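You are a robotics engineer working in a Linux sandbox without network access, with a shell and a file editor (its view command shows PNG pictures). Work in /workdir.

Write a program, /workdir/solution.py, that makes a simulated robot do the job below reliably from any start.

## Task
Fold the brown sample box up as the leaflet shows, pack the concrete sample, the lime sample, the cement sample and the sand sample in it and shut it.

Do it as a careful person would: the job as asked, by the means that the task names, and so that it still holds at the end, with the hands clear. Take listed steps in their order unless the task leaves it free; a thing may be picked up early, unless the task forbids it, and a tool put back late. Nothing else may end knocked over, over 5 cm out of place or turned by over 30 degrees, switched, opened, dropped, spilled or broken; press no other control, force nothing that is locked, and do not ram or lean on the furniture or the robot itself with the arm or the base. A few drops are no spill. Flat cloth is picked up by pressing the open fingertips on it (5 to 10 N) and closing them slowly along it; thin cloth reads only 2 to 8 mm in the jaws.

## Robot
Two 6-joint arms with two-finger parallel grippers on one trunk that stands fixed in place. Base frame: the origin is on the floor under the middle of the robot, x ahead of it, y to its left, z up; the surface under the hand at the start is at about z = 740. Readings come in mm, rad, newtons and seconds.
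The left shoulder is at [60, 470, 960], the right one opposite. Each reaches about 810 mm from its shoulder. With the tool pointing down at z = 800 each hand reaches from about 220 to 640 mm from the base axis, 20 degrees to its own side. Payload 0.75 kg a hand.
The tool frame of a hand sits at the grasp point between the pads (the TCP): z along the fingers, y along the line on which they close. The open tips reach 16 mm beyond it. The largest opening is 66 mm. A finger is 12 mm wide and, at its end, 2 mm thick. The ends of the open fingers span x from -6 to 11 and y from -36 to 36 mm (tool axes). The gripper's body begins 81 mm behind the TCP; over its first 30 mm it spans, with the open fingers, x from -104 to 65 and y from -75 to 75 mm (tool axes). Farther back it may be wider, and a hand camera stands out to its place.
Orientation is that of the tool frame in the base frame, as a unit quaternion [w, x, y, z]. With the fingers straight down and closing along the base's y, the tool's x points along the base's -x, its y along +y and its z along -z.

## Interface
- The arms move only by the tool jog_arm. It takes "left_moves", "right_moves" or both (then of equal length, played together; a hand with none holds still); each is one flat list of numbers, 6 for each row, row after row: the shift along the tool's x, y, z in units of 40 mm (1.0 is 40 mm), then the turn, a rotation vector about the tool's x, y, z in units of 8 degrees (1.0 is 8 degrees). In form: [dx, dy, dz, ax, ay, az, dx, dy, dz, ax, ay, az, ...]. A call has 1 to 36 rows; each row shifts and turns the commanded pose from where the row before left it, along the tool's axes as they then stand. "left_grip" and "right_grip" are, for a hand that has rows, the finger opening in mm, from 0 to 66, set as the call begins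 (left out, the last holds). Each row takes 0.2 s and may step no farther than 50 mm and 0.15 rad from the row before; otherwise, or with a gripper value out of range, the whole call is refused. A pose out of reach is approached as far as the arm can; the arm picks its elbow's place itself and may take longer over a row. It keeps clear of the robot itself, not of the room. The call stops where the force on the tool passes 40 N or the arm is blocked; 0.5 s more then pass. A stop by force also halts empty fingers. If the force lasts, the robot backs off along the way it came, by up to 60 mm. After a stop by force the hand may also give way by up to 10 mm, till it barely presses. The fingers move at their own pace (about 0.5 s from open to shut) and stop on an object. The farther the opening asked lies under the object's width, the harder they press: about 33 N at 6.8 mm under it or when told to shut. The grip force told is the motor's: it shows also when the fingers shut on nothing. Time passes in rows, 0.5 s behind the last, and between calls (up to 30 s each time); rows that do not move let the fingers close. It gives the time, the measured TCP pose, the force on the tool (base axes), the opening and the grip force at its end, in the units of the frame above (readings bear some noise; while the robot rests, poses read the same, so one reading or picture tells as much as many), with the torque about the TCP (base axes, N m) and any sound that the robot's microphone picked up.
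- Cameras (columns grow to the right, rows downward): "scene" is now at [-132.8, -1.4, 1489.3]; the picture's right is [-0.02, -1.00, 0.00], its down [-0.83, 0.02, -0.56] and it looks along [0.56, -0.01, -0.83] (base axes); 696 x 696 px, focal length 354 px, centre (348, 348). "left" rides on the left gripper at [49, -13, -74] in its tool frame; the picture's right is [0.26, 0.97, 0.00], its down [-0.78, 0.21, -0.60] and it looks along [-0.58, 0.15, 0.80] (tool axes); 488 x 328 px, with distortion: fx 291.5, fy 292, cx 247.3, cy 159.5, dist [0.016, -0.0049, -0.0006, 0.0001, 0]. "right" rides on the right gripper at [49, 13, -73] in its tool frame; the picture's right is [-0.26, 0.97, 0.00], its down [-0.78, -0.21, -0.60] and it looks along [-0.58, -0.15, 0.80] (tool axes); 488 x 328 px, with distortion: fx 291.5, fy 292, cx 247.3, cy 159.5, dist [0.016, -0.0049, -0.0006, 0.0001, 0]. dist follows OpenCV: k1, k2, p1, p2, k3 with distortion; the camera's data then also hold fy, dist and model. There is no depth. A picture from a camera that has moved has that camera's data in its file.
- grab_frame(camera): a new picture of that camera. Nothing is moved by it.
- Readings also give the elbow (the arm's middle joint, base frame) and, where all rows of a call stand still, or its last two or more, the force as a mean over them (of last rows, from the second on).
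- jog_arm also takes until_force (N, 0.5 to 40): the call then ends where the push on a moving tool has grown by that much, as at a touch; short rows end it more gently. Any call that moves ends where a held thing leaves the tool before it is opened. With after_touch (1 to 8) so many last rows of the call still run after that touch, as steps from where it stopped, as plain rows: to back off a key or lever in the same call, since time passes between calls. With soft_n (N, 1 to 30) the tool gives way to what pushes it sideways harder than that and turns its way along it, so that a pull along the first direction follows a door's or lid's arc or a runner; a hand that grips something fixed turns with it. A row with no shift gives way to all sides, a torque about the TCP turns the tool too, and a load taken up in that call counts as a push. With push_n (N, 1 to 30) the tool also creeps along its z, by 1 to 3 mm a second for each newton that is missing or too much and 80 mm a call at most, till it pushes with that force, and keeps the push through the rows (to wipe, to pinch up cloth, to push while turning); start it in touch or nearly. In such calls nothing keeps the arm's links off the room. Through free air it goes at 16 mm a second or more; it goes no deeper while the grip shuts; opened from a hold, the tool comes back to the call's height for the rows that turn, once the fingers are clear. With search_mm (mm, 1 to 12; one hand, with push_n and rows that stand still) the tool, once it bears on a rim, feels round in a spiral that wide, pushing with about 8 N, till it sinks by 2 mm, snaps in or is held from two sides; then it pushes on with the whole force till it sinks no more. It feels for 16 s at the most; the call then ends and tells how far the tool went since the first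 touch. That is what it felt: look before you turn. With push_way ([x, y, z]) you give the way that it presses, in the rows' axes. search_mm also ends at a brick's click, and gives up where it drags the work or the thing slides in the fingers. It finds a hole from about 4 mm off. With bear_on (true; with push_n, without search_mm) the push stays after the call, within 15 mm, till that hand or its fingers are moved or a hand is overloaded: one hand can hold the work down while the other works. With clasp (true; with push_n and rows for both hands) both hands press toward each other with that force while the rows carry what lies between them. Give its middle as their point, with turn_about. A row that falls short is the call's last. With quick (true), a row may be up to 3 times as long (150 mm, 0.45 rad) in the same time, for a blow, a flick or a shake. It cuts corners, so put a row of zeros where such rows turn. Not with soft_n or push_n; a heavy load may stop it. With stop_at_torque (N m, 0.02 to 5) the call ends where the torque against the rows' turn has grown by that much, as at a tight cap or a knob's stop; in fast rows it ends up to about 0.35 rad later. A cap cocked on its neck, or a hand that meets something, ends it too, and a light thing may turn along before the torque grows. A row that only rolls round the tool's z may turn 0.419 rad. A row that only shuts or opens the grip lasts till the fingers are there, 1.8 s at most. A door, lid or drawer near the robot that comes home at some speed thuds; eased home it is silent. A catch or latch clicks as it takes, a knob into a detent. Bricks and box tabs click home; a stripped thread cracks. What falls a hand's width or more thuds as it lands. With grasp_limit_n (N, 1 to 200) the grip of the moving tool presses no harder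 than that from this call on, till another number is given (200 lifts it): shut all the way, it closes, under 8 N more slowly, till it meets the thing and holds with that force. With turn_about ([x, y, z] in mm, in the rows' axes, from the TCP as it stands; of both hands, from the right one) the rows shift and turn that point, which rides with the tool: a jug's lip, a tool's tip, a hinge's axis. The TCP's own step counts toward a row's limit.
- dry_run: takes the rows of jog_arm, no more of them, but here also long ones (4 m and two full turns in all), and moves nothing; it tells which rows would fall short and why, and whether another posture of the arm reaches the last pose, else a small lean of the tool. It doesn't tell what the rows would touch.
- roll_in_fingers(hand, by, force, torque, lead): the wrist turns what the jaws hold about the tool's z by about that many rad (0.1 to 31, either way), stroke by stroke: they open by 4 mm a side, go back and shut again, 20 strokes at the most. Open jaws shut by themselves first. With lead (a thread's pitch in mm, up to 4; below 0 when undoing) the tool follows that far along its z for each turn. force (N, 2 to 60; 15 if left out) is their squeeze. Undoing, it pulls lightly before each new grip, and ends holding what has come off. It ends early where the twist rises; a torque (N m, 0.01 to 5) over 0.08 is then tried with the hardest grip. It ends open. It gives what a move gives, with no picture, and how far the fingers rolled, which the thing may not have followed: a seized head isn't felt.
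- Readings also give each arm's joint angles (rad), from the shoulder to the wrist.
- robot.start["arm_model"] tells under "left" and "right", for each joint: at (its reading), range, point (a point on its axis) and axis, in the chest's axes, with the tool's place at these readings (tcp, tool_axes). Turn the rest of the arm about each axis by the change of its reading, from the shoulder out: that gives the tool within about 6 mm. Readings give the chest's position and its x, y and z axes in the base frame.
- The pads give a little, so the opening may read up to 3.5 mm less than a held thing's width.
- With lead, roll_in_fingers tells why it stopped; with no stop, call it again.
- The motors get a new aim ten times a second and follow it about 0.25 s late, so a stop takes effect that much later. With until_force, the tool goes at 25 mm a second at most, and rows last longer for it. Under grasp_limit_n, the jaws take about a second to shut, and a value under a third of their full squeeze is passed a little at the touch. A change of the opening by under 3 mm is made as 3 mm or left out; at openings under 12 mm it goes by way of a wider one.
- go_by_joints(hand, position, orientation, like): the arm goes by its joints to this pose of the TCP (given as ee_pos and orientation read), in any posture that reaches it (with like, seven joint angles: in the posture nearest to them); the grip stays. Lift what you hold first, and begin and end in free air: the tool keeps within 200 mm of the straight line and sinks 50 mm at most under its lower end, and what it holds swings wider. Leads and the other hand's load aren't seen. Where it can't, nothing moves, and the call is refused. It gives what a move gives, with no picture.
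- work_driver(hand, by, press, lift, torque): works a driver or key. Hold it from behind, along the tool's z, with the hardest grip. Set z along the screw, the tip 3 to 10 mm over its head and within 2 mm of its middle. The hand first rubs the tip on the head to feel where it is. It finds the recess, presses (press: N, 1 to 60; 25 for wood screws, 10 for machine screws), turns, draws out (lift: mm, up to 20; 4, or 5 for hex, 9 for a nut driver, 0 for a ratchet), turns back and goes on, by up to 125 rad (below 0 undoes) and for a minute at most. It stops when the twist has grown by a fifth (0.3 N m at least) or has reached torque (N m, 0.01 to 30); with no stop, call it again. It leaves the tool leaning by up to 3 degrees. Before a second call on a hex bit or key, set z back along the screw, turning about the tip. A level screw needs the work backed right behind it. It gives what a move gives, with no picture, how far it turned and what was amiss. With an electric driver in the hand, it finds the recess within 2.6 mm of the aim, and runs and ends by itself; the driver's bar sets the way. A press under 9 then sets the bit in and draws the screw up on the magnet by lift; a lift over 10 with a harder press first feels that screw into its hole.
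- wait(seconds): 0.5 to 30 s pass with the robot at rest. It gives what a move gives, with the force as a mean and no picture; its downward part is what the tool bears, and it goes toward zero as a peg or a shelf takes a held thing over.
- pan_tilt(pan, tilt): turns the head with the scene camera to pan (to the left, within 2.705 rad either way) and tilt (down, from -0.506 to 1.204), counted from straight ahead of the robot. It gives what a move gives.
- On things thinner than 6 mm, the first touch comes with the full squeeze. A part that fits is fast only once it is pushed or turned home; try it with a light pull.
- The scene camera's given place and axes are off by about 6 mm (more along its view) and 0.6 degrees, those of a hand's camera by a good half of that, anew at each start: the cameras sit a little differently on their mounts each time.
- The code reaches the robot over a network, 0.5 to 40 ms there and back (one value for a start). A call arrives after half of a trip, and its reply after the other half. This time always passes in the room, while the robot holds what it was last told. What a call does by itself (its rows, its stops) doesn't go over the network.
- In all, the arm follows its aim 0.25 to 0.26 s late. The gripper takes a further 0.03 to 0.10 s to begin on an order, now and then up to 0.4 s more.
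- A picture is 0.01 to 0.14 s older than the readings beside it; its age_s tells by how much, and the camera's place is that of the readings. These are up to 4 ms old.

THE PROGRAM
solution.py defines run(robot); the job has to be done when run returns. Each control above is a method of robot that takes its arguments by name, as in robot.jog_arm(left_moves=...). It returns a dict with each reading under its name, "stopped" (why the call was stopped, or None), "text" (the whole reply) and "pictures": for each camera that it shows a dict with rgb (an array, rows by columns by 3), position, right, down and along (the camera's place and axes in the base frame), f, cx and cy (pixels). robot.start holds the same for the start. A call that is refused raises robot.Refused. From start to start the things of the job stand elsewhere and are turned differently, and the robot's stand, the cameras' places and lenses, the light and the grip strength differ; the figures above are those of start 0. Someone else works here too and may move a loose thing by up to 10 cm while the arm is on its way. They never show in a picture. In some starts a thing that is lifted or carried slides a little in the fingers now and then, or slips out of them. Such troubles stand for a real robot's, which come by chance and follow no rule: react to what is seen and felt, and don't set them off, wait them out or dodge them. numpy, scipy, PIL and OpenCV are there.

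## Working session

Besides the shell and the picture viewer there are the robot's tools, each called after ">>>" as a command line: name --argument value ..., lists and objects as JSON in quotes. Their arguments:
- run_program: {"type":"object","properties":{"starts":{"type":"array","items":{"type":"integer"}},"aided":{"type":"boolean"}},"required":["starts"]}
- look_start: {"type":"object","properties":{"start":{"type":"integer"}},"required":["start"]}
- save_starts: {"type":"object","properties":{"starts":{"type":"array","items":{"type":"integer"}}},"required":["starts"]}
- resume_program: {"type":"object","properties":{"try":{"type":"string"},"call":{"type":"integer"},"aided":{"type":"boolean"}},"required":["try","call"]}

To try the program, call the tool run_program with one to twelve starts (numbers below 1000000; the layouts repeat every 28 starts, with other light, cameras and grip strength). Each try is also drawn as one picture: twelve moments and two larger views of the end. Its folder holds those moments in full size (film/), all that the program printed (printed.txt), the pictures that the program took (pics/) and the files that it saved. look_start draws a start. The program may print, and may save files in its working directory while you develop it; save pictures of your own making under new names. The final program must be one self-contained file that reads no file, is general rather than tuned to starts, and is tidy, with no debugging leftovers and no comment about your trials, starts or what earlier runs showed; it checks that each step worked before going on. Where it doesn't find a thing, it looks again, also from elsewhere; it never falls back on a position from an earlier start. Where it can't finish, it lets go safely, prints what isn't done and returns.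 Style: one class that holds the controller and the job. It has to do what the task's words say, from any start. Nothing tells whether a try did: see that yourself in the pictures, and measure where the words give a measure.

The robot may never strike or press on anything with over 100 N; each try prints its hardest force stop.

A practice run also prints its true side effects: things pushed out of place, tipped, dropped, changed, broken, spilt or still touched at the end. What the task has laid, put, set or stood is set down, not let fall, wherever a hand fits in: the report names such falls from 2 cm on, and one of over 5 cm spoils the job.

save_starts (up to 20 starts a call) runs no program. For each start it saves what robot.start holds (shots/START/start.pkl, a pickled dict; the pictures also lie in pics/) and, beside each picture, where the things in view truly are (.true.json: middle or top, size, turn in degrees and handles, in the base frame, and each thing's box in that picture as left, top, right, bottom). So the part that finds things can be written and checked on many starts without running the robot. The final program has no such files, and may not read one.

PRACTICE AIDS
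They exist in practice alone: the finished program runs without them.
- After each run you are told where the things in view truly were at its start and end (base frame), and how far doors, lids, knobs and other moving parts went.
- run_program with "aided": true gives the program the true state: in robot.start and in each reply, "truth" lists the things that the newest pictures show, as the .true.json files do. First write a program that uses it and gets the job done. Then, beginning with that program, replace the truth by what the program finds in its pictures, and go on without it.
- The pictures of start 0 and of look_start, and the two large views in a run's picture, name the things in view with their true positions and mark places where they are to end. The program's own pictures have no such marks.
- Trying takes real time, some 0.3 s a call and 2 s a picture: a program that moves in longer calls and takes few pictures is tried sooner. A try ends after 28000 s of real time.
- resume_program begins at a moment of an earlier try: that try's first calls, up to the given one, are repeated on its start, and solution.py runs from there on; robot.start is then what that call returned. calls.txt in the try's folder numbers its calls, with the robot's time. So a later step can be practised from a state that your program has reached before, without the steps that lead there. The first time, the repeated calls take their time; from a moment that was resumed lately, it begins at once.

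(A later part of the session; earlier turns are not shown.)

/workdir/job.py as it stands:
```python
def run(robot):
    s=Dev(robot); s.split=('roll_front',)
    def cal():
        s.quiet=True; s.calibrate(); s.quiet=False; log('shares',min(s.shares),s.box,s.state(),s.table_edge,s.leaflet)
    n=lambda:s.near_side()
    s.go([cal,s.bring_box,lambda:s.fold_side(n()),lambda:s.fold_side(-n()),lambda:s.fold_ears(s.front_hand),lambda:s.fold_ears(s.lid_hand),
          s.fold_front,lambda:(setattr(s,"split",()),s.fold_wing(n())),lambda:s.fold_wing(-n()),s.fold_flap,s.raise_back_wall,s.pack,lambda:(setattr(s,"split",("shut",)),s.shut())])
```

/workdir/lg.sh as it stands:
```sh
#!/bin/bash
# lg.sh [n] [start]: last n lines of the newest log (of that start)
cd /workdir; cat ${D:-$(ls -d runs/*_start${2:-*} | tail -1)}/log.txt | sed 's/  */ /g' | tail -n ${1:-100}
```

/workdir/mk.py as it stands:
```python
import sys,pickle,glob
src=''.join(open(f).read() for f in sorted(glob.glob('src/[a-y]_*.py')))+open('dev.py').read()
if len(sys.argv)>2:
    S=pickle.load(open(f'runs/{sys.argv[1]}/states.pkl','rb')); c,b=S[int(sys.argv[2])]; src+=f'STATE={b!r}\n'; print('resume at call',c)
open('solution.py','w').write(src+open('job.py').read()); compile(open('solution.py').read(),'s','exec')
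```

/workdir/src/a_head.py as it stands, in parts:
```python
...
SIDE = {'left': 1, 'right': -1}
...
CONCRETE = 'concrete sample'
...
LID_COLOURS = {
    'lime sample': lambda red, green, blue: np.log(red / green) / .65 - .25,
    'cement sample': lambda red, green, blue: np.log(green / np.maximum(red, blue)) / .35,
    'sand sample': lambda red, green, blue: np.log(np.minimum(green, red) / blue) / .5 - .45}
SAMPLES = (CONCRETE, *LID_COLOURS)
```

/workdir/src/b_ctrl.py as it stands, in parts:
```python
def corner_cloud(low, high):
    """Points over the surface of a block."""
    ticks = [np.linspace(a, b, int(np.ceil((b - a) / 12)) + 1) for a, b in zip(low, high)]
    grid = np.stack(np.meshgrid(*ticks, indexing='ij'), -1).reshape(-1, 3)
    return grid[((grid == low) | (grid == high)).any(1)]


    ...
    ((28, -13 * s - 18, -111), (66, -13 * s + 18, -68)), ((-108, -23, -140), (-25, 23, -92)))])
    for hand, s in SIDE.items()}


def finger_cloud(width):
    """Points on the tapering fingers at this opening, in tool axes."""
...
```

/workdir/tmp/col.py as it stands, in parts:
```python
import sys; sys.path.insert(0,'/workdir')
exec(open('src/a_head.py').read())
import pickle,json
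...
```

```bash
cd /workdir && cat src/e_tools.py src/f_carry.py
```

```text
    # ---------------------------------------------------------------- working on the box

    def aim(self, point, axes, offset=TIP, force=ZERO):
        """An aim given in the box frame."""
        return self.at(*point), self.box_axes() @ axes, np.array(offset, float), self.box_axes() @ force

    def point_of(self, hand):
        """Where the tool's aimed point truly is."""
        tcp, axes = self.true_pose(hand)
        return tcp + axes @ self.aimed[hand][2]

    def own_side(self, hand):
        """The direction in the box frame that points to the hand's own side."""
        return -V if hand == self.front_hand else V

    def near_side(self):
        """The sign of u on the box's side that is nearer to the robot."""
        return -1 if abs(wrap(self.box[2])) < 90 else 1

    def least_lean(self, hand, aims_at, lean=0, reach=REACH):
        """The least lean, from this one on, at which the hand reaches all of aims_at(lean)."""
        while lean < 46 and max(self.stretch(hand, aim) for aim in aims_at(lean)) > reach:
            lean += 2
        return lean

    def come_down(self, hand, aim, width):
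        """Go to an aim in free air from above."""
        self.travel({hand: aim}, {hand: width})
        self.move({hand: aim})
        self.settle(hand)

    def hold_down(self, hand, u, v, lean, force=18):
        """Keep the box in place with the shut fingertips of one hand."""
        def press(lean, z=CARD, force=0):
            return self.aim((u, v, z), leaning(towards, lean), (8, 0, 16), -UP * force)

        for inwards in np.arange(0, 1, .1):
            towards = unit(self.own_side(hand) + U * self.near_side() * inwards)
            if self.stretch(hand, press(44)) < REACH - 20:
                break
        lean = self.least_lean(hand, lambda lean: [press(lean)], lean, REACH - 20)
        self.bear_down(hand, press(lean, CARD, force))

    def bear_down(self, hand, aim, width=0):
        """Set the fingertips down on an aim, and keep the box in place with its force."""
        self.park(*(set(HANDS) - {hand}))
        self.come_down(hand, (aim[0] + 17 * UP, *aim[1:3], ZERO), width)
        self.move({hand: [(aim[0] + UP, *aim[1:3], ZERO), aim]}, step=8)
        self.holding_down = hand, aim
        self.track([self.look('scene')])

    def finger(self, hand, v, z, width, tilt, push=0., lift=0.):
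        """An aim on the box's middle line for a hand whose fingers close along v, with its top tilted to its
        own side. It is for the point between the tips that lies `width` / 2 towards that side."""
        outwards = self.own_side(hand)
        axes = leaning(U * self.near_side(), 0, outwards, tilt)
        return self.aim((0, v, z), axes, (2.5, width / 2 * np.sign(axes[:, 1] @ outwards), 16), UP * lift - outwards * push)

    def braced(self, force):
        """The holding hand's aim, with this force in the box frame besides its press."""
        hand, (point, axes, offset, press) = self.holding_down
        return {hand: (point, axes, offset, press + self.box_axes() @ force)}

    def lift_off(self, *hands):
        """Ease off sideways first, so that nothing is flung or dragged, then lift the hands."""
        paths = {}
        for hand in hands:
            point, axes, offset, force = self.aimed[hand]
            rest = np.r_[self.point_of(hand)[:2], point[2]], axes, offset
            paths[hand] = [(*rest, force * UP), (*rest, ZERO), self.above((*rest, ZERO), point[2] - TABLE + 25)]
        self.move(paths, step=15)
        if self.holding_down and self.holding_down[0] in hands:
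            self.holding_down = None

    def clear_view(self):
        """Let go of the box, park both hands and take a scene picture."""
        if self.holding_down:
            self.lift_off(self.holding_down[0])
        self.park(*HANDS)
        return self.look('scene')

    def inspect(self, hand, u, v, bearing=None, elevation=56, distance=250):
        """A picture of a place on the box from a hand's camera, by default from the hand's own side."""
        bearing = self.box[2] + (90 * self.own_side(hand)[1] if bearing is None else bearing)
        for lower in range(0, 31, 3):
            aim = self.viewing_aim(hand, self.at(u, v, 20), bearing, elevation - lower, distance + 5 * lower)
            if self.stretch(hand, aim) < REACH:
                break
        self.travel({hand: aim}, {hand: OPEN}, height=min(aim[0][2] - TABLE, 110))
        self.wait(.5)
        return self.look(hand)

    def disagreement(self, views, options):
        """For each option (box pose, folds): the area in mm2 on which it is at odds with the views."""
        wrong = np.zeros(len(options))
        frames = [panel_frames(*option) for option in options]
        for view in views:
            points = np.vstack([on_panels(frame, RIM_PANEL[::4], RIM[::4, :3]) for frame in frames])
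            size = np.array(view['card'].shape[::-1])
            low, high = (np.clip(bound(project(view, points), 0), 0, size - 1).astype(int) for bound in (np.min, np.max))
            stride = 1 if view['camera'] == 'scene' else 3
            pixels = np.mgrid[low[0]:high[0]:stride, low[1]:high[1]:stride].reshape(2, -1).T
            card = np.clip(view['card'][pixels[:, 1], pixels[:, 0]] * 1.3 - .15, 0, 1)
            pixels, card = pixels[np.isfinite(card)], card[np.isfinite(card)]
            area = (stride * np.linalg.norm(self.at(0, 0, 0) - view['eye']) / view['focal'][0]) ** 2
            wrong += [abs(shows_card(view, frame, pixels) - card).sum() * area for frame in frames]
        return wrong

    def measure(self, views, *names):
        """Find the angles of these folds, which may be far from what is expected of them."""
        for name in names:
            angles = np.r_[self.folds.get(name, 0), np.arange(0, 121, 15)]
            wrong = self.disagreement(views, [(self.box, {**self.folds, name: angle}) for angle in angles])
            self.folds[name] = angles[np.argmin(wrong + 2 * abs(angles - angles[0]))]
        return self.track(views, names)

    def locate_box(self, view):
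        """Find the box anew, also if it has been pushed away."""
        if self.track([view], shift=6) > .8:
            return
        if not any(angle > 20 for angle in self.folds.values()):
            share = self.find_blank(view)
        else:
            for span, twist in ((80, 24), (40, 12), (20, 6), (10, 3)):
                poses = [self.box + np.multiply(step, [span, span, twist]) for step in np.array([*np.ndindex(3, 3, 3)]) - 1]
                self.box = poses[self.disagreement([view], [(pose, self.folds) for pose in poses]).argmin()]
            share = self.track([view], shift=10, radii=(20, 12, 6, 3))
        if share < .5:
            raise RuntimeError('the box is not where it can be made out')

    def working_pose(self, side=0):
        """Where the box should lie for work on its near (-1) or far (1) side, or on its middle (0):
        the least and the greatest x, and y and yaw."""
        yaw = 0 if self.near_side() < 0 else 180
        y = 65 * SIDE[self.front_hand]
        needed = np.array([[u, y + v * cos_sin(yaw)[0], TABLE + z] for v in (-150, 0, 150, 280)
                           for u, z in ((150, 0), (208, 80))]) - (0 if side > 0 else 30 * U)
        high = next((x for x in range(440, 300, -4) if self.leaflet_gap(needed + x * U).min() > 12), 300)
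        low = max(394, self.table_edge + (152 if side < 0 else 95))
        if low + 12 > high:
            low, high = (high - 12, high) if side > 0 else (low, low + 12)
        return low, high, y, yaw

    def bring_box(self, side=0):
        """Slide the box to where the next fold has room."""
        for _ in range(5):
            self.locate_box(self.clear_view())
            low, high, y, yaw = self.working_pose(side)
            if low - 2 <= self.box[0] <= high + 2 and abs(self.box[1] - y) < 15 and abs(wrap(self.box[2] - yaw)) < 4:
                if not self.clear_space(self.box):
                    return
                continue
            goal = np.array([low + 6, y, self.box[2] + wrap(yaw - self.box[2])])
            if not self.clear_space(goal):
                self.slide_box(goal)
        raise RuntimeError('the box does not stay where it is put')

    def slide_box(self, goal, press=6., friction=.5):
        """Slide the box to a pose with one hand on its floor and one on its lid."""
        start = self.box.copy()
        spots = {self.front_hand: -10 * V, self.lid_hand: 190 * V}

        def touch(hand, pose, z=CARD, force=ZERO):
            def leaned(lean):
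                return point, turn(np.cross(UP, SHOULDER[hand] - point), lean) @ upright, TIP, force

            axes = turn(UP, pose[2])
            point = np.array([*pose[:2], TABLE + z]) + axes @ spots[hand]
            upright = leaning(axes @ U * self.near_side(), 0)
            return leaned(self.least_lean(hand, lambda lean: [leaned(lean)], 10, REACH - 25))

        def both(pose, z=CARD + 1, force=0., pull=0.):
            ways = {hand: touch(hand, goal)[0] - touch(hand, start)[0] for hand in HANDS}
            return {hand: touch(hand, pose, z, unit(ways[hand] + 1e-6) * pull - UP * force) for hand in HANDS}

        self.travel(both(start), dict.fromkeys(HANDS, 0))
        self.move(both(start, 20))
        self.settle(*HANDS)
        self.move(both(start), step=8)
        self.move(both(start, force=press))
        way = [both(start + (goal - start) * t, force=press, pull=press * friction) for t in np.linspace(0, 1, 6)]
        self.move({hand: [aims[hand] for aims in way] for hand in HANDS}, step=8)
        for _ in range(6):
            misses = {hand: (way[-1][hand][0] - self.point_of(hand)) * (U + V) for hand in HANDS}
            if max(map(np.linalg.norm, misses.values())) < 4:
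                break
            self.move({hand: (*self.aimed[hand][:3], self.aimed[hand][3] + miss / max(np.linalg.norm(miss), 4))
                       for hand, miss in misses.items()}, force_step=.4)
        self.lift_off(*HANDS)
        self.box = goal

    # ---------------------------------------------------------------- the samples

    def see_samples(self, view):
        """Update the places of all samples; one that is not seen is looked for with a hand's camera."""
        for name in SAMPLES:
            place = self.find_sample(view, name)
            if place is not None:
                place = self.find_sample(view, name, place, 15)
            self.samples[name] = self.search_sample(name) if place is None else place

    def search_sample(self, name):
        for hand in HANDS:
            for x, y in ((400, 100), (450, 320), (350, 320)):
                target = np.array([x, SIDE[hand] * y, TABLE])
                self.travel({hand: self.viewing_aim(hand, target, self.bearing(hand, target), 55, 330)}, {hand: OPEN})
                self.wait(.5)
                place = self.find_sample(self.look(hand), name, target, 180)
                if place is not None:
                    self.park(hand)
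                    return place
            self.park(hand)
        raise RuntimeError(f'the {name} is not to be seen')

    @staticmethod
    def in_box_frame(pose, place):
        return (turn(UP, pose[2]).T @ np.r_[place[:2] - pose[:2], 0])[:2]

    def in_the_way(self, place, goal, margin=0):
        """Whether a sample at this place would be met by the box on its way to a pose, or by the hands there."""
        areas = [(self.box + (goal - self.box) * t, 170, -200, 320) for t in np.linspace(0, 1, 5)]
        for pose, half, front, back in areas + [(goal, 215, -255, 335), (goal, 80, -325, 335)]:
            u, v = self.in_box_frame(pose, place)
            if abs(u) < half + margin and front - margin < v < back + margin:
                return True
        return False

    def clear_space(self, goal):
        """Set aside the samples that are in the way of folding the box at this pose. Tells if there were any."""
        self.see_samples(self.look('scene'))
        names = [name for name in SAMPLES if self.in_the_way(self.samples[name], goal)]
        for name in sorted(names, key=lambda name: -abs(self.samples[name][1])):
            self.set_aside(name, goal)
        return bool(names)

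    def set_aside(self, name, goal):
        """Move a sample to the nearest free spot that is within easy reach and out of the way."""
        place = self.samples[name]
        hand = HANDS[int(place[1] < 0)]
        spots = table_grid(np.arange(max(280, self.table_edge + 50), 620, 15), SIDE[hand] * np.arange(200, 505, 15))
        spots = [spot for spot in spots.reshape(-1, 3)
                 if not self.in_the_way(spot, goal, 22) and self.leaflet_gap(spot[None])[0] > 90
                 and np.linalg.norm((spot - SHOULDER[hand])[:2]) < 550
                 and all(np.linalg.norm(spot[:2] - other[:2]) > 95 for key, other in self.samples.items() if key != name)]
        if not spots:
            raise RuntimeError(f'there is no room to set the {name} aside')
        self.carry(hand, name, min(spots, key=lambda spot: np.linalg.norm(spot[:2] - place[:2])), range(0, 360, 15))

    @staticmethod
    def grip_aim(place, bearing, lean):
        """The aim for gripping a sample that stands on this point."""
        return place + 19 * UP, leaning(np.r_[cos_sin(bearing), 0], lean), TIP - 7 * UP, ZERO

    def plan_carry(self, hand, name, source, goal, goal_bearings):
        """The hand's lean, and its bearings for taking a sample and for setting it down."""
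        others = np.array([[*place[:2], TABLE + 25, 36 if key == CONCRETE else 24]
                           for key, place in self.samples.items() if key != name])

        def cost(place, bearing, lean, width):
            aim = self.grip_aim(place, bearing, lean)
            q = self.joints_for(hand, aim)
            if q is None or abs(q[5]) > 2.7 or q[4] < .3 or self.stretch(hand, self.above(aim)) > REACH - 10:
                return np.inf
            cloud = self.hand_cloud(hand, aim, width)
            gap = min((np.linalg.norm(cloud[:, None] - others[:, :3], axis=2) - others[:, 3]).min(), self.card_gap(cloud))
            return (abs(wrap(bearing - self.bearing(hand, place))) / 10 + abs(lean) / 2 + 40 * max(abs(q[3]) - 1.2, 0)
                    + 4 * max(12 - gap, 0) + 5 * max(25 - self.clearance(hand, aim, width), 0))

        bearings = self.samples[name][2] + np.array([0, 180]) if name == CONCRETE else range(0, 360, 15)
        plans = []
        for lean in range(-24, 49, 8):
            take = min((cost(source, bearing, lean, OPEN), bearing) for bearing in bearings)
            put = min((cost(goal, bearing, lean, 52), bearing) for bearing in goal_bearings)
            plans.append((take[0] + put[0], lean, take[1], put[1]))
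        if np.isinf(min(plans)[0]):
            raise RuntimeError(f'the {name} is out of reach')
        return min(plans)[1:]

    def carry(self, hand, name, goal, goal_bearings):
        """Take a sample, carry it low, and set it down on the goal."""
        def backed(aim, distance, aside=0):
            return aim[0] + aim[1] @ [aside, 0, -distance], *aim[1:]

        self.park(*(set(HANDS) - {hand}))
        for _ in range(3):
            expected = self.samples[name]
            lean, bearing, goal_bearing = self.plan_carry(hand, name, np.r_[expected[:2], TABLE], goal, goal_bearings)
            over = backed(self.grip_aim(np.r_[expected[:2], TABLE], bearing, lean), 80, 30)
            self.travel({hand: over}, {hand: OPEN})
            self.move({hand: over})
            self.wait(.5)
            place = self.find_sample(self.look(hand), name, expected, 110)
            if place is None:
                raise RuntimeError(f'the {name} is no longer where it was')
            self.samples[name] = place
            if np.linalg.norm(place[:2] - expected[:2]) < 12:
                break
        if name == CONCRETE:
            bearing += wrap(2 * (place[2] - bearing)) / 2
        take, put = self.grip_aim(np.r_[place[:2], TABLE], bearing, lean), self.grip_aim(goal, goal_bearing, lean)
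        self.move({hand: backed(take, 35)})
        self.settle(hand)
        self.move({hand: take}, step=10)
        self.move({hand: take}, {hand: 0}, rows=6, grasp_limit_n=20)
        width = self.reading[hand + '_width']
        if abs(width - (BLOCK[1] if name == CONCRETE else 2 * JAR_RADIUS) + 1.5) > 4.5:
            raise RuntimeError(f'the {name} is not in the fingers')
        self.in_hand = hand
        self.move({hand: self.above(take, 62)}, step=15)
        self.travel({hand: put}, height=62, step=25)
        self.settle(hand)
        if self.reading[hand + '_width'] < width - 6:
            self.in_hand = None
            raise RuntimeError(f'the {name} has slipped out')
        self.move({hand: (put[0] + 14 * UP, *put[1:])}, step=10)
        self.settle(hand)
        self.move({hand: (*put[:3], -UP)}, step=4)
        self.move({hand: self.aimed[hand]}, {hand: width + 10}, rows=3, grasp_limit_n=200)
        self.in_hand = None
        self.move({hand: self.above(put, 80)}, step=15)
        self.samples[name] = np.r_[goal[:2], goal_bearing]

    def packed(self, name):
        u, v = self.in_box_frame(self.box, self.samples[name])
        return abs(u) < 58 and -33 < v < 43

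    def pack(self):
        """Set the samples in two rows, each hand filling the row on its own side, the block first."""
        self.locate_box(view := self.clear_view())
        self.see_samples(view)
        for _ in range(len(SAMPLES) + 2):
            loose = [name for name in SAMPLES if not self.packed(name)]
            if not loose:
                return
            name = loose[0]
            hand = HANDS[int(self.samples[name][1] < self.at(0, 50, 0)[1])]
            taken = [self.in_box_frame(self.box, self.samples[key]) for key in SAMPLES if key not in loose]
            rows = (-21, 27) if name == CONCRETE else (-23, 33)
            cells = [(u * self.near_side(), v) for v in rows[::1 if hand == self.front_hand else -1] for u in (37, -40)]
            free = [cell for cell in cells if all(np.linalg.norm(other - cell) > 35 for other in taken)]
            if not free:
                raise RuntimeError(f'there is no room in the box for the {name}')
            if np.linalg.norm(self.samples[name][:2] - SHOULDER[hand][:2]) > 620:
                self.set_aside(name, self.box)
            bearings = self.box[2] + np.arange(0, 360, 180 if name == CONCRETE else 15)
            self.carry(hand, name, self.at(*free[0], CARD), bearings)
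            self.locate_box(view := self.clear_view())
            self.see_samples(view)
        raise RuntimeError('the samples do not all stand in the box')
```

```bash
cd /workdir && cat src/g_fold.py src/h_shut.py src/x_run.py mock.py
```

```text
    # ---------------------------------------------------------------- folding

    def raise_panel(self, hand, name, hinge, outwards, width, top, dwell, push=6.5, opening=OPEN, lean=0):
        """Get one open finger under a panel, lifting it by its edge first if it lies flat, and bend
        it over to `top` degrees for `dwell` seconds, so that it springs back to the angle wanted."""
        hinge, radius, now = np.array([*hinge, 0.]), width - 13, self.folds.get(name, 0)
        towards = np.cross(UP, outwards)
        towards *= np.sign(towards @ self.box_axes().T @ (SHOULDER[hand] - self.at(*hinge)))

        def finger(out, z, pull=0., lift=0., tilt=12, lean=None):
            lean = leaned if lean is None else lean
            axes = leaning(towards, lean, outwards, tilt)
            offset = (2.5 + min(5.5, .55 * lean), opening / 2 * np.sign(axes[:, 1] @ outwards), 16)
            return self.aim(hinge + outwards * out + UP * z, axes, offset, UP * lift - outwards * pull)

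        def under(angle, share):
            (c, s), force = cos_sin(angle), share * 300 * np.radians(.45 * angle + 7) / radius
            return finger(radius * c + 2 * s, radius * s - 2 * c + 1.5, force * s, force * c,
                          np.interp(angle, (60, 140), (12, 24)))

        def lift_edge(push):
            self.come_down(hand, finger(width + (30 if name == 'front wall' else 5), 12), opening)
            self.move({hand: [finger(width + 5, -1), finger(width + 5, -1, 0, -4)]}, step=6)
            self.move({hand: finger(width, -1, push, -2), **self.braced(outwards * (push - 3.5))}, step=2, force_step=2)
            lifts = [(c * width, s * width - 1, c * push + 2 * s, 2 * c - s * push)
                     for c, s in map(cos_sin, range(5, 46, 5))]
            self.move({hand: [finger(*lift) for lift in lifts]}, step=3.5)
            slip = (self.aimed[hand][0] - self.point_of(hand)) @ self.box_axes() @ outwards
            self.move({hand: finger(width + 5, width * .45), **self.braced(ZERO)}, step=6)
            self.folds[name] = 19 if slip < 14 else 0
            self.track([self.look('scene')])
            return self.folds[name]

        leaned = self.least_lean(hand, lambda lean: [finger(width + 10, 0, lean=lean), finger(-radius, 10, lean=lean)], lean)
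        if now >= 12:
            self.come_down(hand, finger(width * cos_sin(min(now, 90))[0] + 10, 12), opening)
        elif not any(lift_edge(push + more) for more in (0, 2, 4)):
            raise RuntimeError('the finger slips off the edge of the card')
        if now < 40:
            self.move({hand: [finger(width + 5, 0), finger(width - 3, 0, 1)]
                       + [under(angle, .5) for angle in (15, 30, 45)]}, step=5)
        angles = [*range(int(max(60, now)), int(min(top, 150)) - 5, 15)] + [min(top, 150)] * (3 if top < 150 else 1)
        self.lead(hand, [under(angle, .5) for angle in angles])
        if top > 150:
            self.move({hand: finger(-radius, 5, 0, -8, 24)}, step=4)
        self.wait(dwell)
        self.trim[hand] = np.zeros(6)
        self.move({hand: [under(angle, 0) for angle in np.arange(top - 15, 59, -15)]
                   + [finger(width * .7 + 8, radius), finger(width * .7 + 8, 90)]}, step=12)

    def fold_side(self, s):
        name = 'side', s
        self.bring_box(-s * self.near_side())
        self.hold_down(self.lid_hand, -50 * s, 10, 38)
        self.raise_panel(self.front_hand, name, (91.5 * s, 0), U * s, 44, 144, 30)
        self.folds[name] = 83
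        self.measure([self.clear_view(), self.inspect(self.front_hand, 40 * s, -20)], name)
        if self.folds[name] < 78:
            raise RuntimeError('a side has not come up')

    def fold_ear(self, hand, s):
        """Swing an ear of a side in with the open fingers, then pinch it against the side to crease it."""
        along, outwards = self.own_side(hand), U * s
        name, gap = (('front ear', s), 22) if hand == self.front_hand else (('back ear', s), 15)

        def finger(out, ahead, width, tilt=0, z=12, lean=None):
            axes = leaning(along, leaned if lean is None else lean, outwards, tilt)
            return self.aim(outwards * (91.5 + out) + along * (68.2 + ahead) + UP * z, axes,
                            (2.5, width / 2 * np.sign(axes[:, 1] @ outwards), 16))

        def swung(angle, radius, width, tilt=0):
            c, s = cos_sin(angle)
            return finger(2 * c - radius * s, radius * c + 7 * s, width, tilt)

        leaned = self.least_lean(hand, lambda lean: [finger(22, 44, OPEN, 8, lean=lean), finger(-25, -30, -OPEN, lean=lean),
                                                     finger(4, -30, 15, lean=lean)], 22)
        self.come_down(hand, finger(24, 44, OPEN, 8), OPEN)
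        self.move({hand: [swung(angle, 43, OPEN, 8) for angle in range(0, 81, 20)]}, step=8)
        self.move({hand: [finger(-42, 64, OPEN, 4), finger(-20, 64, -OPEN)]}, step=20)
        self.move({hand: [swung(angle, 41, -OPEN) for angle in (40, 60, 80, 100, 120, 135)]}, step=8)
        self.move({hand: finger(3 - gap, -27, -gap)}, {hand: gap}, step=12)
        self.wait(3)
        self.move({hand: finger(-30, -24, -56)}, {hand: 56}, step=12)
        self.move({hand: [finger(-38, 12, -56), finger(-38, 20, -56, z=90)]}, step=20)
        self.folds[name] = 90
        return name

    def fold_ears(self, hand):
        """Fold the two ears on this hand's end of the box."""
        self.bring_box()
        if hand == self.front_hand:
            self.hold_down(self.lid_hand, 0, 100, 38, 12)
        else:
            self.hold_down(self.front_hand, 0, -50, 40, 12)
        kind = 'front ear' if hand == self.front_hand else 'back ear'
        names = [self.fold_ear(hand, s) for s in (1, -1) if self.folds.get((kind, s), 0) < 55]
        views = [self.clear_view(), self.inspect(hand, 0, 80 * self.own_side(hand)[1])]
        self.measure(views, *names)
        self.track(views, [('side', 1), ('side', -1)])
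        if min(self.folds[name] for name in names) < 55:
            raise RuntimeError('an ear is not folded in')

    def crease_wall_top(self, push=6.5):
        """Push the front panels up by their edge until the wall top's crease gives, and bend that over."""
        hand, edge, finger = self.front_hand, -162.7, partial(self.finger, self.front_hand)
        self.come_down(hand, finger(edge - 5, 12, OPEN, 15), OPEN)
        self.move({hand: [finger(edge - 5, -1, OPEN, 15), finger(edge - 5, -1, OPEN, 15, 0, -4)]}, step=6)
        self.move({hand: finger(edge, -1, OPEN, 15, push, -1), **self.braced(-V * push / 2)}, step=2, force_step=2)
        path = []
        for bend in range(2, 15, 2):
            out, z = sum(length * cos_sin(bend * share) for length, share in ((43, 1), (6.7, 1.85), (41.4, 2.6)))
            c, s = cos_sin(1.8 * bend)
            path.append(finger(-70 - out, z - 1, OPEN, 15, push * c + .7 * s, .7 * c - push * s))
        self.move({hand: path}, step=2, force_step=9)
        self.move({hand: [finger(-142, 35, OPEN, 15, 4), finger(-130, 40, OPEN, 15, 2.5)], **self.braced(-V)}, step=3)
        self.lead(hand, [finger(v, z, OPEN, 15, 2.5) for v, z in ((-125, 42), (-117, 43), (-111, 43), (-110, 43))], 3)
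        self.trim[hand] = np.zeros(6)
        self.move({hand: [finger(-120, 40, OPEN, 15), finger(-150, 32, OPEN, 15), finger(-150, 70, OPEN, 15)],
                   **self.braced(ZERO)}, step=12)

    def roll_front(self):
        """Roll the inner wall over the ears with the inner finger while the outer one keeps the front
        wall upright, then pinch the double wall. Tells if it has closed."""
        hand, finger = self.front_hand, partial(self.finger, self.front_hand)
        self.come_down(hand, finger(-112, 65, -54, 50), 54)
        self.move({hand: [finger(v, z, -54, 50, push) for v, z, push in
                          ((-95, 65, 0), (-80, 66, 1), (-62, 66, 1.5), (-50, 66, 2.5))]}, step=5)
        for outer, inner in (((-74, 26), (-42, 65)), ((-74, 26), (-42, 65)), ((-73, 22), (-38, 54)),
                             ((-73, 18), (-37, 45)), ((-73, 15), (-37, 36)), ((-73, 12), (-39, 27)),
                             ((-73, 9), (-41, 16)), ((-73, 7), (-44, 7))):
            across = np.subtract(inner, outer)
            self.make_up(hand)
            self.move({hand: finger(*np.add(inner, outer) / 2, 0, np.degrees(np.arctan2(*across[::-1])), 2, -1)},
                      {hand: np.hypot(*across)}, step=4, rows=2)
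        self.trim[hand] = np.zeros(6)
        for width in (25, 21, 17, 13, 9):
            self.move({hand: finger(width / 2 - 73, 11 - width / 6, 0, 0)}, {hand: width}, step=4, rows=2)
        for tilt in (0, 5, 0, 8, 0):
            self.move({hand: finger(-68.5, 10, 0, tilt)}, {hand: 0}, rows=4)
            closed = self.reading[hand + '_width'] < 10.5
            if closed and not tilt:
                break
        self.move({hand: finger(-68.5, 10, 0, 0, 0, -12)}, rows=2)
        for limit in (15, 8):
            self.move({hand: self.aimed[hand]}, {hand: 0}, rows=4, grasp_limit_n=limit)
        self.move({hand: finger(-68.5, 10, 0, 0)}, {hand: 24}, rows=3, grasp_limit_n=200)
        self.move({hand: finger(-68.5, 80, 0, 0)}, step=15)
        return closed

    def click_front(self):
        """Press the top of the double wall until its tabs click into the floor."""
        hand = self.front_hand

        def press(z, force=0):
            return self.aim((0, -66, z), leaning(-V, 0), TIP, -UP * force)

        self.come_down(hand, press(58), 40)
        self.move({hand: press(47)}, step=5)
        for force in (5, 10, 15, 22, 28):
            self.move({hand: press(46, force)}, rows=2)
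        self.move({hand: [press(47), press(90)]})

    def fold_front(self):
        self.bring_box()
        self.hold_down(self.lid_hand, 0, 55, 44)
        self.crease_wall_top()
        self.folds['wall top'] = 52
        self.track([self.look('scene')], ['wall top'])
        self.raise_panel(self.front_hand, 'front wall', (0, -71.6), -V, 45, 78, 1)
        self.folds['front wall'] = 45
        self.track([self.look('scene')], ['front wall'])
        self.roll_front()
        self.folds.update({'front wall': 90, 'wall top': 90, 'inner wall': 90})
        self.locate_box(self.clear_view())
        self.click_front()

    def fold_wing(self, s):
        self.bring_box(-s * self.near_side())
        self.hold_down(self.front_hand, -35 * s, 166, 44)
        self.raise_panel(self.lid_hand, ('wing', s), (87 * s, 188), U * s, 36.5, 170, 1, 8.5)
        self.folds['wing', s] = 95
        self.measure([self.clear_view(), self.inspect(self.lid_hand, 40 * s, 190)], ('wing', s))

    def fold_flap(self):
        self.bring_box()
        self.hold_down(self.front_hand, -10 * self.near_side(), 185, 44)
        self.raise_panel(self.lid_hand, 'flap', (10 * self.near_side(), 247.8), V, 34.2, 105, 1, 12, 26, 14)
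        self.folds['flap'] = 60
        self.measure([self.clear_view(), self.inspect(self.lid_hand, 0, 230, elevation=75)], 'flap')

    # ---------------------------------------------------------------- the lid

    def behind_lid(self, wall, lid, along, width, tilt, force):
        """An aim for the lid hand's inner fingertip on the back of the lid, `along` from its hinge,
        with the back wall and the lid at these angles over the table."""
        way, normal = cos_sin(lid), cos_sin(lid + 90)
        v, z = np.array([71.7, CARD / 2]) + 43.1 * cos_sin(wall) + along * way - normal * CARD / 2
        return self.finger(self.lid_hand, v, z, -width - 4, tilt, -force * normal[0], force * normal[1])

    def raise_back_wall(self):
        """Lift the lid by its far end until the back wall stands against the ears."""
        hand = self.lid_hand

        def lifted(angle):
            point, axes, offset, force = self.behind_lid(angle, angle * 1.1, np.interp(angle, (20, 50), (133, 115)),
                                                         0, np.interp(angle, (0, 90), (46, 36)), 1.5)
            thrust = self.box_axes() @ np.r_[0, -cos_sin(angle)] * np.interp(angle, (20, 40), (3, 0))
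            return point, axes, offset, force + thrust

        self.bring_box()
        self.bear_down(self.front_hand, self.finger(self.front_hand, -10, CARD, 0, 20, 0, -15))
        self.come_down(hand, self.finger(hand, 285, 16, -4, 46), 0)
        self.move({hand: [self.finger(hand, 265, 5, -4, 46), self.finger(hand, 251, 4.5, -4, 46, 3)]}, step=5)
        self.move({hand: [lifted(angle) for angle in range(5, 71, 5)]}, step=6)
        self.lead(hand, [lifted(angle) for angle in (78, 86, 91, 91)])
        self.wait(5)
        self.trim[hand] = np.zeros(6)
        self.move({hand: [self.behind_lid(angle, angle, 115, 0, 40, 0) for angle in (75, 60, 45, 35)]
                   + [self.finger(hand, 270, 110, -4, 40)]}, step=15)
        self.folds['back wall'] = 45
        self.measure([self.clear_view()], 'back wall')

    def shut(self):
        """The lid hand lays the lid over and backs the wall; the front hand tucks the flap in."""
        front, back = self.front_hand, self.lid_hand
        tuck = partial(self.finger, front)

        def cupped(tilt, push):
            return self.finger(back, 72, 38, OPEN, tilt, push, -3)

        self.locate_box(self.clear_view())
        self.bear_down(front, tuck(-68, 46, -30, 56, 0, -10), 30)
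        rest = self.folds['back wall']
        self.come_down(back, self.finger(back, 290, 90, -70, 45), OPEN)
        way = [self.behind_lid(angle, angle * 1.1, 105, OPEN, 45, 1) for angle in np.linspace(rest - 10, 90, 6)]
        way += [self.behind_lid(91, lid, along, OPEN, 45, 3) for lid, along in ((108, 100), (112, 58), (125, 58), (138, 58))]
        self.move({back: way}, step=10)
        self.lead(back, [cupped(tilt, 2) for tilt in (42, 34, 28, 24, 24)])
        self.folds.update({'back wall': 90, 'lid': 72})
        self.track([self.look('scene')], ['lid', 'flap'])
        self.move({front: [tuck(-68, 46, -30, 56), tuck(-75, 54, -32, 60), tuck(-100, 60, -32, 62), tuck(-95, 82, -32, 62)]}, step=12)
        self.settle(front)
        self.move({front: tuck(-72, 76, -32, 62)}, step=5)
        self.settle(front)
        self.move({front: [tuck(-69, 70, -32, 62, 2), tuck(-65, 67, -32, 62, 6), tuck(-58, 67, -32, 62, 12), tuck(-58, 67, -32, 62, 15)],
                   back: [cupped(24, push) for push in (4, 8, 13, 15)]}, step=3, force_step=1.5)
        self.move({front: [tuck(-58, z, -32, 62, 15, -3) for z in (60, 54, 48)], back: [cupped(tilt, 15) for tilt in (21, 17, 14)]}, step=3)
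        self.move({front: tuck(-66, 48, -32, 62), back: cupped(14, 2)}, step=3, force_step=2)
        self.move({front: [tuck(-90, 52, -32, 60), tuck(-90, 85, -32, 45), tuck(-48, 85, -4, 20)]}, {front: 0}, step=12)
        self.move({front: [tuck(-48, 60, -4, 20), tuck(-50, 47, -4, 20, 0, -4), tuck(-50, 46, -4, 20, 0, -12)],
                   back: [cupped(tilt, 2) for tilt in (14, 10, 10)]}, step=4)
        self.wait(30)
        self.move({back: [self.finger(back, 80, 42, OPEN, 14), self.finger(back, 100, 100, OPEN, 14)]}, step=10)
        self.lift_off(front)
        self.holding_down = None
        self.folds.update({'lid': 90, 'flap': 90})
        self.locate_box(self.clear_view())
        self.wait(20)
        self.look('scene')

    # ---------------------------------------------------------------- the job

    def recover(self):
        """After a mishap: set down what is held, let go, lift the hands and park them."""
        if self.in_hand:
            self.put_down(self.in_hand)
        self.holding_down = self.in_hand = None
        for hand in HANDS:
            tcp, axes = self.true_pose(hand)
            here = tcp + axes @ TIP, axes, TIP, ZERO
            if here[0][2] < TABLE + 100:
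                width = self.reading[hand + '_width']
                self.aimed[hand] = here
                self.move({hand: here}, {hand: min(width + 10, OPEN) if width > 3 else 0}, rows=3, grasp_limit_n=200)
                self.move({hand: self.above(here, 120)}, step=15)
        self.park(*HANDS)

    def put_down(self, hand):
        """Lower a held sample straight down until it stands."""
        if self.reading[hand + '_width'] < 25:
            return
        point, axes, offset, _ = self.aimed[hand]
        try:
            self.move({hand: (np.r_[point[:2], TABLE + 20], axes, offset, ZERO)}, step=5, until_force=20)
        except RuntimeError:
            pass

    def attempt(self, step, tries=4):
        """Do a step, and do it again if it goes wrong."""
        for left in reversed(range(tries)):
            try:
                return step()
            except (RuntimeError, self.robot.Refused):
                self.recover()
                if not left:
                    raise
"""offline stand-in: perfect arms, flat-colour pictures of what the program believes"""
import sys,pickle,json,glob,os,io,contextlib
os.chdir('/workdir/tmp'); G={}; exec(open('/workdir/solution.py').read(),G); globals().update({k:v for k,v in G.items() if not k.startswith('__')})
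def truth(n):
    T={}
    for f in glob.glob(f'/workdir/shots/{n}/pics/*.true.json'):
        t=json.load(open(f)); t=t if isinstance(t,list) else t['things']; T.update({x['name']:x for x in t})
    return T
class Mock:
    class Refused(Exception): pass
    def __init__(s,n):
        s.start=pickle.load(open(f'/workdir/shots/{n}/start.pkl','rb')); s.T=truth(n); s.t=0; s.b=None; s.n=n
        s.r={k:v for k,v in s.start.items() if k not in('pictures','arm_model')}; s.r['text']=''
        b=G['BoxPacker'](s); s.pose=dict(b.commanded); s.mount=b.mount; s.calls=0
    def reply(s):
        for h,(p,R) in s.pose.items():
            q=arm_joints(h,p,R); assert q is not None,('unreach',h,p); k=-SIDE[h]; x,y,z,w=Rotation.from_matrix(R).as_quat()
            s.r.update({h+'_ee_pos':list(p),h+'_orientation':[w,x,y,z],h+'_joint angles':[k*q[0],q[1],0,q[2],k*q[3],q[4],k*q[5]]})
        s.r['clock']=s.t; s.calls+=1; return dict(s.r)
    def jog_arm(s,**k):
        for h in HANDS:
            if h+'_moves' not in k: assert h+'_grip' not in k; continue
            M=np.reshape(k[h+'_moves'],(-1,6)); assert len(M)<=36; p,R=s.pose[h]
            for m in M:
                assert np.linalg.norm(m[:3])*40<=50 and np.radians(np.linalg.norm(m[3:])*8)<=.15
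                p=p+R@m[:3]*40; R=R@spin(np.radians(m[3:]*8))
            s.pose[h]=p,R
            if h+'_grip' in k: assert 0<=k[h+'_grip']<=66; s.r[h+'_width']=max(k[h+'_grip'],getattr(s,'held',0))
        s.t+=len(M)*.2+.5; return s.reply()
    def wait(s,seconds): assert .5<=seconds<=30; s.t+=seconds; return s.reply()
    def pan_tilt(s,pan,tilt): return s.reply()
    def go_by_joints(s,hand,position,orientation,like=None):
        w,x,y,z=orientation; s.pose[hand]=np.array(position),Rotation.from_quat([x,y,z,w]).as_matrix(); return s.reply()
    def grab_frame(s,camera):
        c=dict(s.start['pictures'][camera])
        if camera!='scene':
            p,R=s.pose[camera]; c['position']=p+R@s.mount[camera][0]; A=R@s.mount[camera][1]; c.update(right=A[:,0],down=A[:,1],along=A[:,2]); c.pop('dist',0)
        v=dict(eye=c['position'],axes=G['BoxPacker'].axes_of(c),focal=np.array([c['f'],c.get('fy',c['f'])]),centre=np.array([c['cx'],c['cy']])-.5)
        H,W=c['rgb'].shape[:2]; px=np.stack(np.meshgrid(np.arange(W),np.arange(H)),-1).reshape(-1,2).astype(float); t=s.T['brown sample box']
        im=np.full((H*W,3),140,np.uint8); P=on_level(v,px,0); im[(P[:,0]>640)&(P[:,0]<1100)&(abs(P[:,1])<210)]=200
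        im[shows_card(v,panel_frames([*t['centre'][:2],t['yaw']],{}),px)]=(155,135,108); c['rgb']=im.reshape(H,W,3)
        return {'pictures':{camera:c},'text':'','stopped':None}
def blind(M):
    D=G['Dev']; T=M.T; t=T['brown sample box']; pos={k:np.array([*T[k]['centre'][:2],T[k]['yaw']%180]) for k in SAMPLES if k in T}
    for k in SAMPLES: pos.setdefault(k,np.array([560.,400*(-1 if k[0]=='c' else 1),0]))
    def cal(s):
        s.box=np.array([*t['centre'][:2],t['yaw']]); s.shares=[1]; s.front_hand,s.lid_hand=HANDS[::s.near_side()]
        e,l=EDGE.get(M.n,225),{1:535,3:590,9:580,2:620,22:630}.get(M.n,650); s.table_edge=e; s.leaflet=(np.array([l,0,740.]),V,220); s.park(*HANDS)
    D.calibrate=cal; D.look=lambda s,c:{'camera':c}; D.track=lambda s,*a,**k:1; D.measure=lambda s,*a,**k:1
    D.point_of=lambda s,h:s.aimed[h][0]; D.make_up=lambda s,h:None
    D.find_sample=lambda s,v,k,*a,**kw:s.samples.get(k,pos[k]).copy()
    oc=G['BoxPacker'].carry
    def carry(s,h,k,*a): M.held=39 if k==CONCRETE else 45.5; oc(s,h,k,*a); M.held=0
    D.carry=carry; of=G['BoxPacker'].command_for
    def cf(s,h,a):
        s.at_=getattr(s,'at_',{}); s.at_[h]=a; s.n_=getattr(s,'n_',0)+1
        if s.leaflet and s.n_%3==0 and len(s.at_)==2:
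            w={x:M.r[x+'_width'] for x in HANDS}; c=s.clearance(h,a,w[h]); P={x:s.at_[x][0]+(np.vstack([HAND_BODY[x],finger_cloud(w[x])])-s.at_[x][2])@s.at_[x][1].T for x in HANDS}
            d=cKDTree(P['left']).query(P['right'])[0].min() if np.linalg.norm(s.at_['left'][0]-s.at_['right'][0])<350 else 999
            key=f'{s.stage}{s.tag}'
            q=s.joints_for(h,a)
            if q is not None and (q[4]<.2 or abs(q[3])>1.6): M.warn[key+' q4']=f'{q[4]:.2f}/{q[3]:.1f}'
            if c<10: M.warn[key+' room']=min(M.warn.get(key+' room',99),round(c))
            if d<10: M.warn[key+' hands']=min(M.warn.get(key+' hands',99),round(d))
        return of(s,h,a)
    D.command_for=cf; M.warn={}; return M
from scipy.spatial import cKDTree
EDGE={5:265,10:275,13:322,15:280,16:258,18:255,20:236,21:254,23:280,25:255,26:277}
G['log']=lambda *a:G['LOG'].append(' '.join(str(x) for x in a))
if __name__=='__main__':
    for n in map(int,sys.argv[1:]):
        G['LOG'].clear(); M=blind(Mock(n)); G['run'](M); print(n,f't={M.t:.0f}',M.warn,'\n'.join(G['LOG'][-int(os.environ.get('N',12)):]))
```

```bash
cd /workdir && python3 - <<'E'
p='src/a_head.py'; s=open(p).read()
s=s.replace("""    for hand, s in SIDE.items()}
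""","""    for hand, s in SIDE.items()}
# The room that a carried sample takes up around the aimed point.
LOAD = corner_cloud((-36, -36, -19), (36, 36, 13))
""")
s=s.replace("SAMPLES = (CONCRETE, *LID_COLOURS)\ndef","SAMPLES = (CONCRETE, *LID_COLOURS)\n\n\ndef")
open(p,'w').write(s)
E
python3 mk.py && time N=1 python3 mock.py 17 0 13 1; python3 mk.py 045_start17 10
```

```text
17 t=0 {} Traceback (most recent call last):
  File "<string>", line 459, in park
  File "<string>", line 443, in travel
  File "<string>", line 449, in clear_height
NameError: name 'LOAD' is not defined

0 t=0 {} Traceback (most recent call last):
  File "<string>", line 459, in park
  File "<string>", line 443, in travel
  File "<string>", line 449, in clear_height
NameError: name 'LOAD' is not defined

13 t=0 {} Traceback (most recent call last):
  File "<string>", line 459, in park
  File "<string>", line 443, in travel
  File "<string>", line 449, in clear_height
NameError: name 'LOAD' is not defined

1 t=0 {} Traceback (most recent call last):
  File "<string>", line 459, in park
  File "<string>", line 443, in travel
  File "<string>", line 449, in clear_height
NameError: name 'LOAD' is not defined

resume at call 475
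real	0m0.685s
user	0m0.802s
sys	0m0.059s
```

```bash
cd /workdir && tail -12 src/a_head.py; grep -n "HAND_BODY =" -A8 src/*.py | head -30; grep -n "LOAD" src/*.py
```

```text
LEAFLET_SLOPE = 0.5

JAR_RADIUS, JAR_HEIGHT = 23.5, 32.0
BLOCK = np.array([70., 40., 28.])
CONCRETE = 'concrete sample'
# The jars are told apart by their lids: how much of each lid's colour a pixel has.
LID_COLOURS = {
    'lime sample': lambda red, green, blue: np.log(red / green) / .65 - .25,
    'cement sample': lambda red, green, blue: np.log(green / np.maximum(red, blue)) / .35,
    'sand sample': lambda red, green, blue: np.log(np.minimum(green, red) / blue) / .5 - .45}
SAMPLES = (CONCRETE, *LID_COLOURS)
src/b_ctrl.py:9:HAND_BODY = {hand: np.vstack([corner_cloud(*block) for block in (
src/b_ctrl.py-10-    ((-22, -75, -111), (28, 75, -81)), ((-25, -32, -200), (25, 32, -111)),
src/b_ctrl.py-11-    ((28, -13 * s - 18, -111), (66, -13 * s + 18, -68)), ((-108, -23, -140), (-25, 23, -92)))])
src/b_ctrl.py-12-    for hand, s in SIDE.items()}
src/b_ctrl.py-13-
src/b_ctrl.py-14-
src/b_ctrl.py-15-def finger_cloud(width):
src/b_ctrl.py-16-    """Points on the tapering fingers at this opening, in tool axes."""
src/b_ctrl.py-17-    back = np.arange(0, 98, 8.)
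src/b_ctrl.py:214:        cloud = np.vstack([self.hand_cloud(hand, aim), aim[0] + LOAD * (self.in_hand == hand)])
```

```bash
cd /workdir && python3 - <<'E'
p='src/b_ctrl.py'; s=open(p).read()
s=s.replace("""    for hand, s in SIDE.items()}
""","""    for hand, s in SIDE.items()}
# The room that a carried sample takes up around the aimed point.
LOAD = corner_cloud((-36, -36, -19), (36, 36, 13))
""")
s="\n\n"+s
open(p,'w').write(s)
E
python3 mk.py && time N=1 python3 mock.py 17 0 13 1; python3 mk.py 045_start17 10
```

```text
17 t=870 {'9lead hands': 6, '9raise_panel hands': 5, '12bear_down q4': '0.86/-1.6', '12shut q4': '0.96/-1.6', '12settle q4': '0.97/-1.6', '12shut hands': 1} === stage 13 after call 461
0 t=908 {'9lead hands': 5, '9raise_panel hands': 6, '12bear_down q4': '0.86/1.6', '12shut q4': '0.96/1.6', '12settle q4': '0.97/1.6', '12shut hands': 1} === stage 13 after call 498
13 t=914 {'2settle hands': 8, '2lift_edge hands': 1, '2raise_panel hands': 1, '2lead hands': 3, '2travel hands': 6, '7come_down hands': 5, '7lift_edge hands': 1, '7raise_panel hands': 1, '7lead hands': 1, '7lift_off hands': 10, '7travel hands': 2, '9raise_panel hands': 3, '9lead hands': 1, '12shut q4': '0.97/-1.6', '12shut hands': 1} === stage 13 after call 478
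1 t=960 {'1travel room': 0, '4fold_ear room': 2, '5settle room': 5, '5fold_ear room': 0, '9lead hands': 6, '9raise_panel hands': 5, '11travel room': 0, '12bear_down q4': '0.86/-1.6', '12shut q4': '0.96/-1.7', '12shut hands': 1} === stage 13 after call 516
resume at call 475
real	0m36.946s
user	0m36.733s
sys	0m0.052s
```

>>> resume_program --try "045_start17" --call 475 --aided true

```text
start 17: the program ran to its end; ended at 885 s after 12 calls; force stops 1, the hardest at 40 N; side effects: parcel is still touched; sample block is still touched; picture: runs/046_start17/film.png
truly, at the start (base frame, mm): brown sample box middle [391.0, 48.0, 741.0], turned 176.0 degrees; concrete sample middle [378.0, -331.0, 754.0], turned 176.0 degrees; brown sample box inside top [391.0, 46.0, 743.0], turned 176.0 degrees; lime sample middle [557.0, 234.0, 756.0], turned 34.0 degrees; cement sample middle [508.0, -288.0, 756.0], turned -67.0 degrees; sand sample middle [570.0, 377.0, 756.0], turned -175.0 degrees; brown sample box lid middle [377.0, -133.0, 741.0], turned to 0.0 degrees (shut 90.0, open 0.0); brown sample box lid flap middle [371.0, -216.0, 741.0], turned to 0.0 degrees (shut 90.0, open 0.0); brown sample box wall top middle [400.0, 166.0, 741.0], turned to -0.0 degrees (shut 90.0, open 0.0); brown sample box inner wall middle [402.0, 190.0, 741.0], turned to 0.0 degrees (shut 90.0, open 0.0); brown sample box front wall middle [398.0, 141.0, 741.0], turned to -0.0 degrees (shut 90.0, open 0.0); brown sample box left lid wing middle [480.0, -143.0, 741.0], turned to 0.0 degrees (shut 90.0, open 0.0); brown sample box right front ear middle [285.0, 152.0, 741.0], turned to -0.0 degrees (shut 90.0, open 0.0); brown sample box right lid wing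 middle [274.0, -128.0, 741.0], turned to 0.0 degrees (shut 90.0, open 0.0); brown sample box back wall middle [384.0, -45.0, 741.0], turned to -0.0 degrees (shut 90.0, open 0.0); brown sample box left front ear middle [511.0, 135.0, 741.0], turned to -0.0 degrees (shut 90.0, open 0.0)
truly, at the end (base frame, mm): brown sample box middle [393.0, 63.0, 741.0], turned -179.0 degrees; concrete sample middle [381.0, -329.0, 755.0], turned 173.0 degrees; brown sample box inside top [393.0, 61.0, 743.0], turned -179.0 degrees; lime sample middle [485.0, 423.0, 756.0], turned 64.0 degrees; cement sample middle [515.0, -323.0, 756.0], turned -67.0 degrees; sand sample middle [570.0, 377.0, 756.0], turned -175.0 degrees; brown sample box lid flap middle [398.0, -193.0, 756.0], turned to 59.8 degrees (shut 90.0, open 0.0); brown sample box inner wall middle [392.0, 127.0, 763.0], turned to 87.6 degrees (shut 90.0, open 0.0); brown sample box wall top middle [392.0, 131.0, 784.0], turned to 91.5 degrees (shut 90.0, open 0.0); brown sample box left front ear middle [457.0, 132.0, 763.0], turned to 89.5 degrees (shut 90.0, open 0.0); brown sample box left side middle [485.0, 64.0, 763.0], turned to 89.2 degrees (shut 90.0, open 0.0); brown sample box right side middle [302.0, 61.0, 763.0], turned to 89.3 degrees (shut 90.0, open 0.0); brown sample box left back ear middle [462.0, -4.0, 763.0], turned to 90.7 degrees (shut 90.0, open 0.0); brown sample box back wall middle [395.0, -31.0, 741.0], turned to 0.0 degrees (shut 90.0, open 0.0); brown sample box lid middle [396.0, -119.0, 742.0], turned to -0.0 degrees (shut 90.0, open 0.0); brown sample box left lid wing middle [482.0, -120.0, 758.0], turned to 96.2 degrees (shut 90.0, open 0.0)
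truly, parts that move: brown sample box lid turns from 90 (shut) to 0 (open) degrees: 0 at the start, 0 to 0.1 on the way, -0 at the end; brown sample box lid flap turns from 90 (shut) to 0 (open) degrees: 0 at the start, 0 to 112.3 on the way, 59.8 at the end; brown sample box wall top turns from 90 (shut) to 0 (open) degrees: -0 at the start, -0 to 91.5 on the way, 91.5 at the end; brown sample box inner wall turns from 90 (shut) to 0 (open) degrees: 0 at the start, 0 to 87.6 on the way, 87.6 at the end; brown sample box front wall turns from 90 (shut) to 0 (open) degrees: -0 at the start, -0 to -0 on the way, -0 at the end; brown sample box left lid wing turns from 90 (shut) to 0 (open) degrees: 0 at the start, 0 to 96.3 on the way, 96.2 at the end; brown sample box right front ear turns from 90 (shut) to 0 (open) degrees: -0 at the start, -0 to -0 on the way, -0 at the end; brown sample box right lid wing turns from 90 (shut) to 0 (open) degrees: 0 at the start, 0 to 83 on the way, 83 at the end
```

```bash
cd /workdir && ./lg.sh 30 | cut -c1-200; cat runs/046_start17/calls.txt | tail -12 | cut -c1-200
```

```text
=== stage 10 after call 475
track ['scene'] 0.99 [398. 64.4 181.3] 
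[880] bear_down l(0,-10,2)e(0,0,-1)w0F(2,1,18) 
track ['scene'] 1.02 [398.9 64.3 181. ] 
[885] settle r(-6,299,32)e(0,0,0)w0 stopped in row 1 (right hand): the force on the tool passed its limit at 40 N (the readings are from after the stop); the commanded pose is now the measured one
Traceback (most recent call last):
 File "solution.py", line 1506, in move
 try: super().move(paths, *a, **k)
 ~~~~~~~~~~~~^^^^^^^^^^^^^^^^
 File "solution.py", line 363, in move
 self.jog(goals, options)
 ~~~~~~~~^^^^^^^^^^^^^^^^
 File "solution.py", line 395, in jog
 raise RuntimeError(stop)
RuntimeError: stopped in row 1 (right hand): the force on the tool passed its limit at 40 N (the readings are from after the stop); the commanded pose is now the measured one

476 870.6 s jog_arm
477 870.6 s grab_frame
478 870.8 s grab_frame
479 874.5 s jog_arm
480 876.0 s jog_arm
481 876.8 s jog_arm
482 877.6 s jog_arm
483 879.7 s jog_arm
484 879.7 s grab_frame
485 882.9 s jog_arm
486 884.2 s jog_arm
487 885.2 s jog_arm
```

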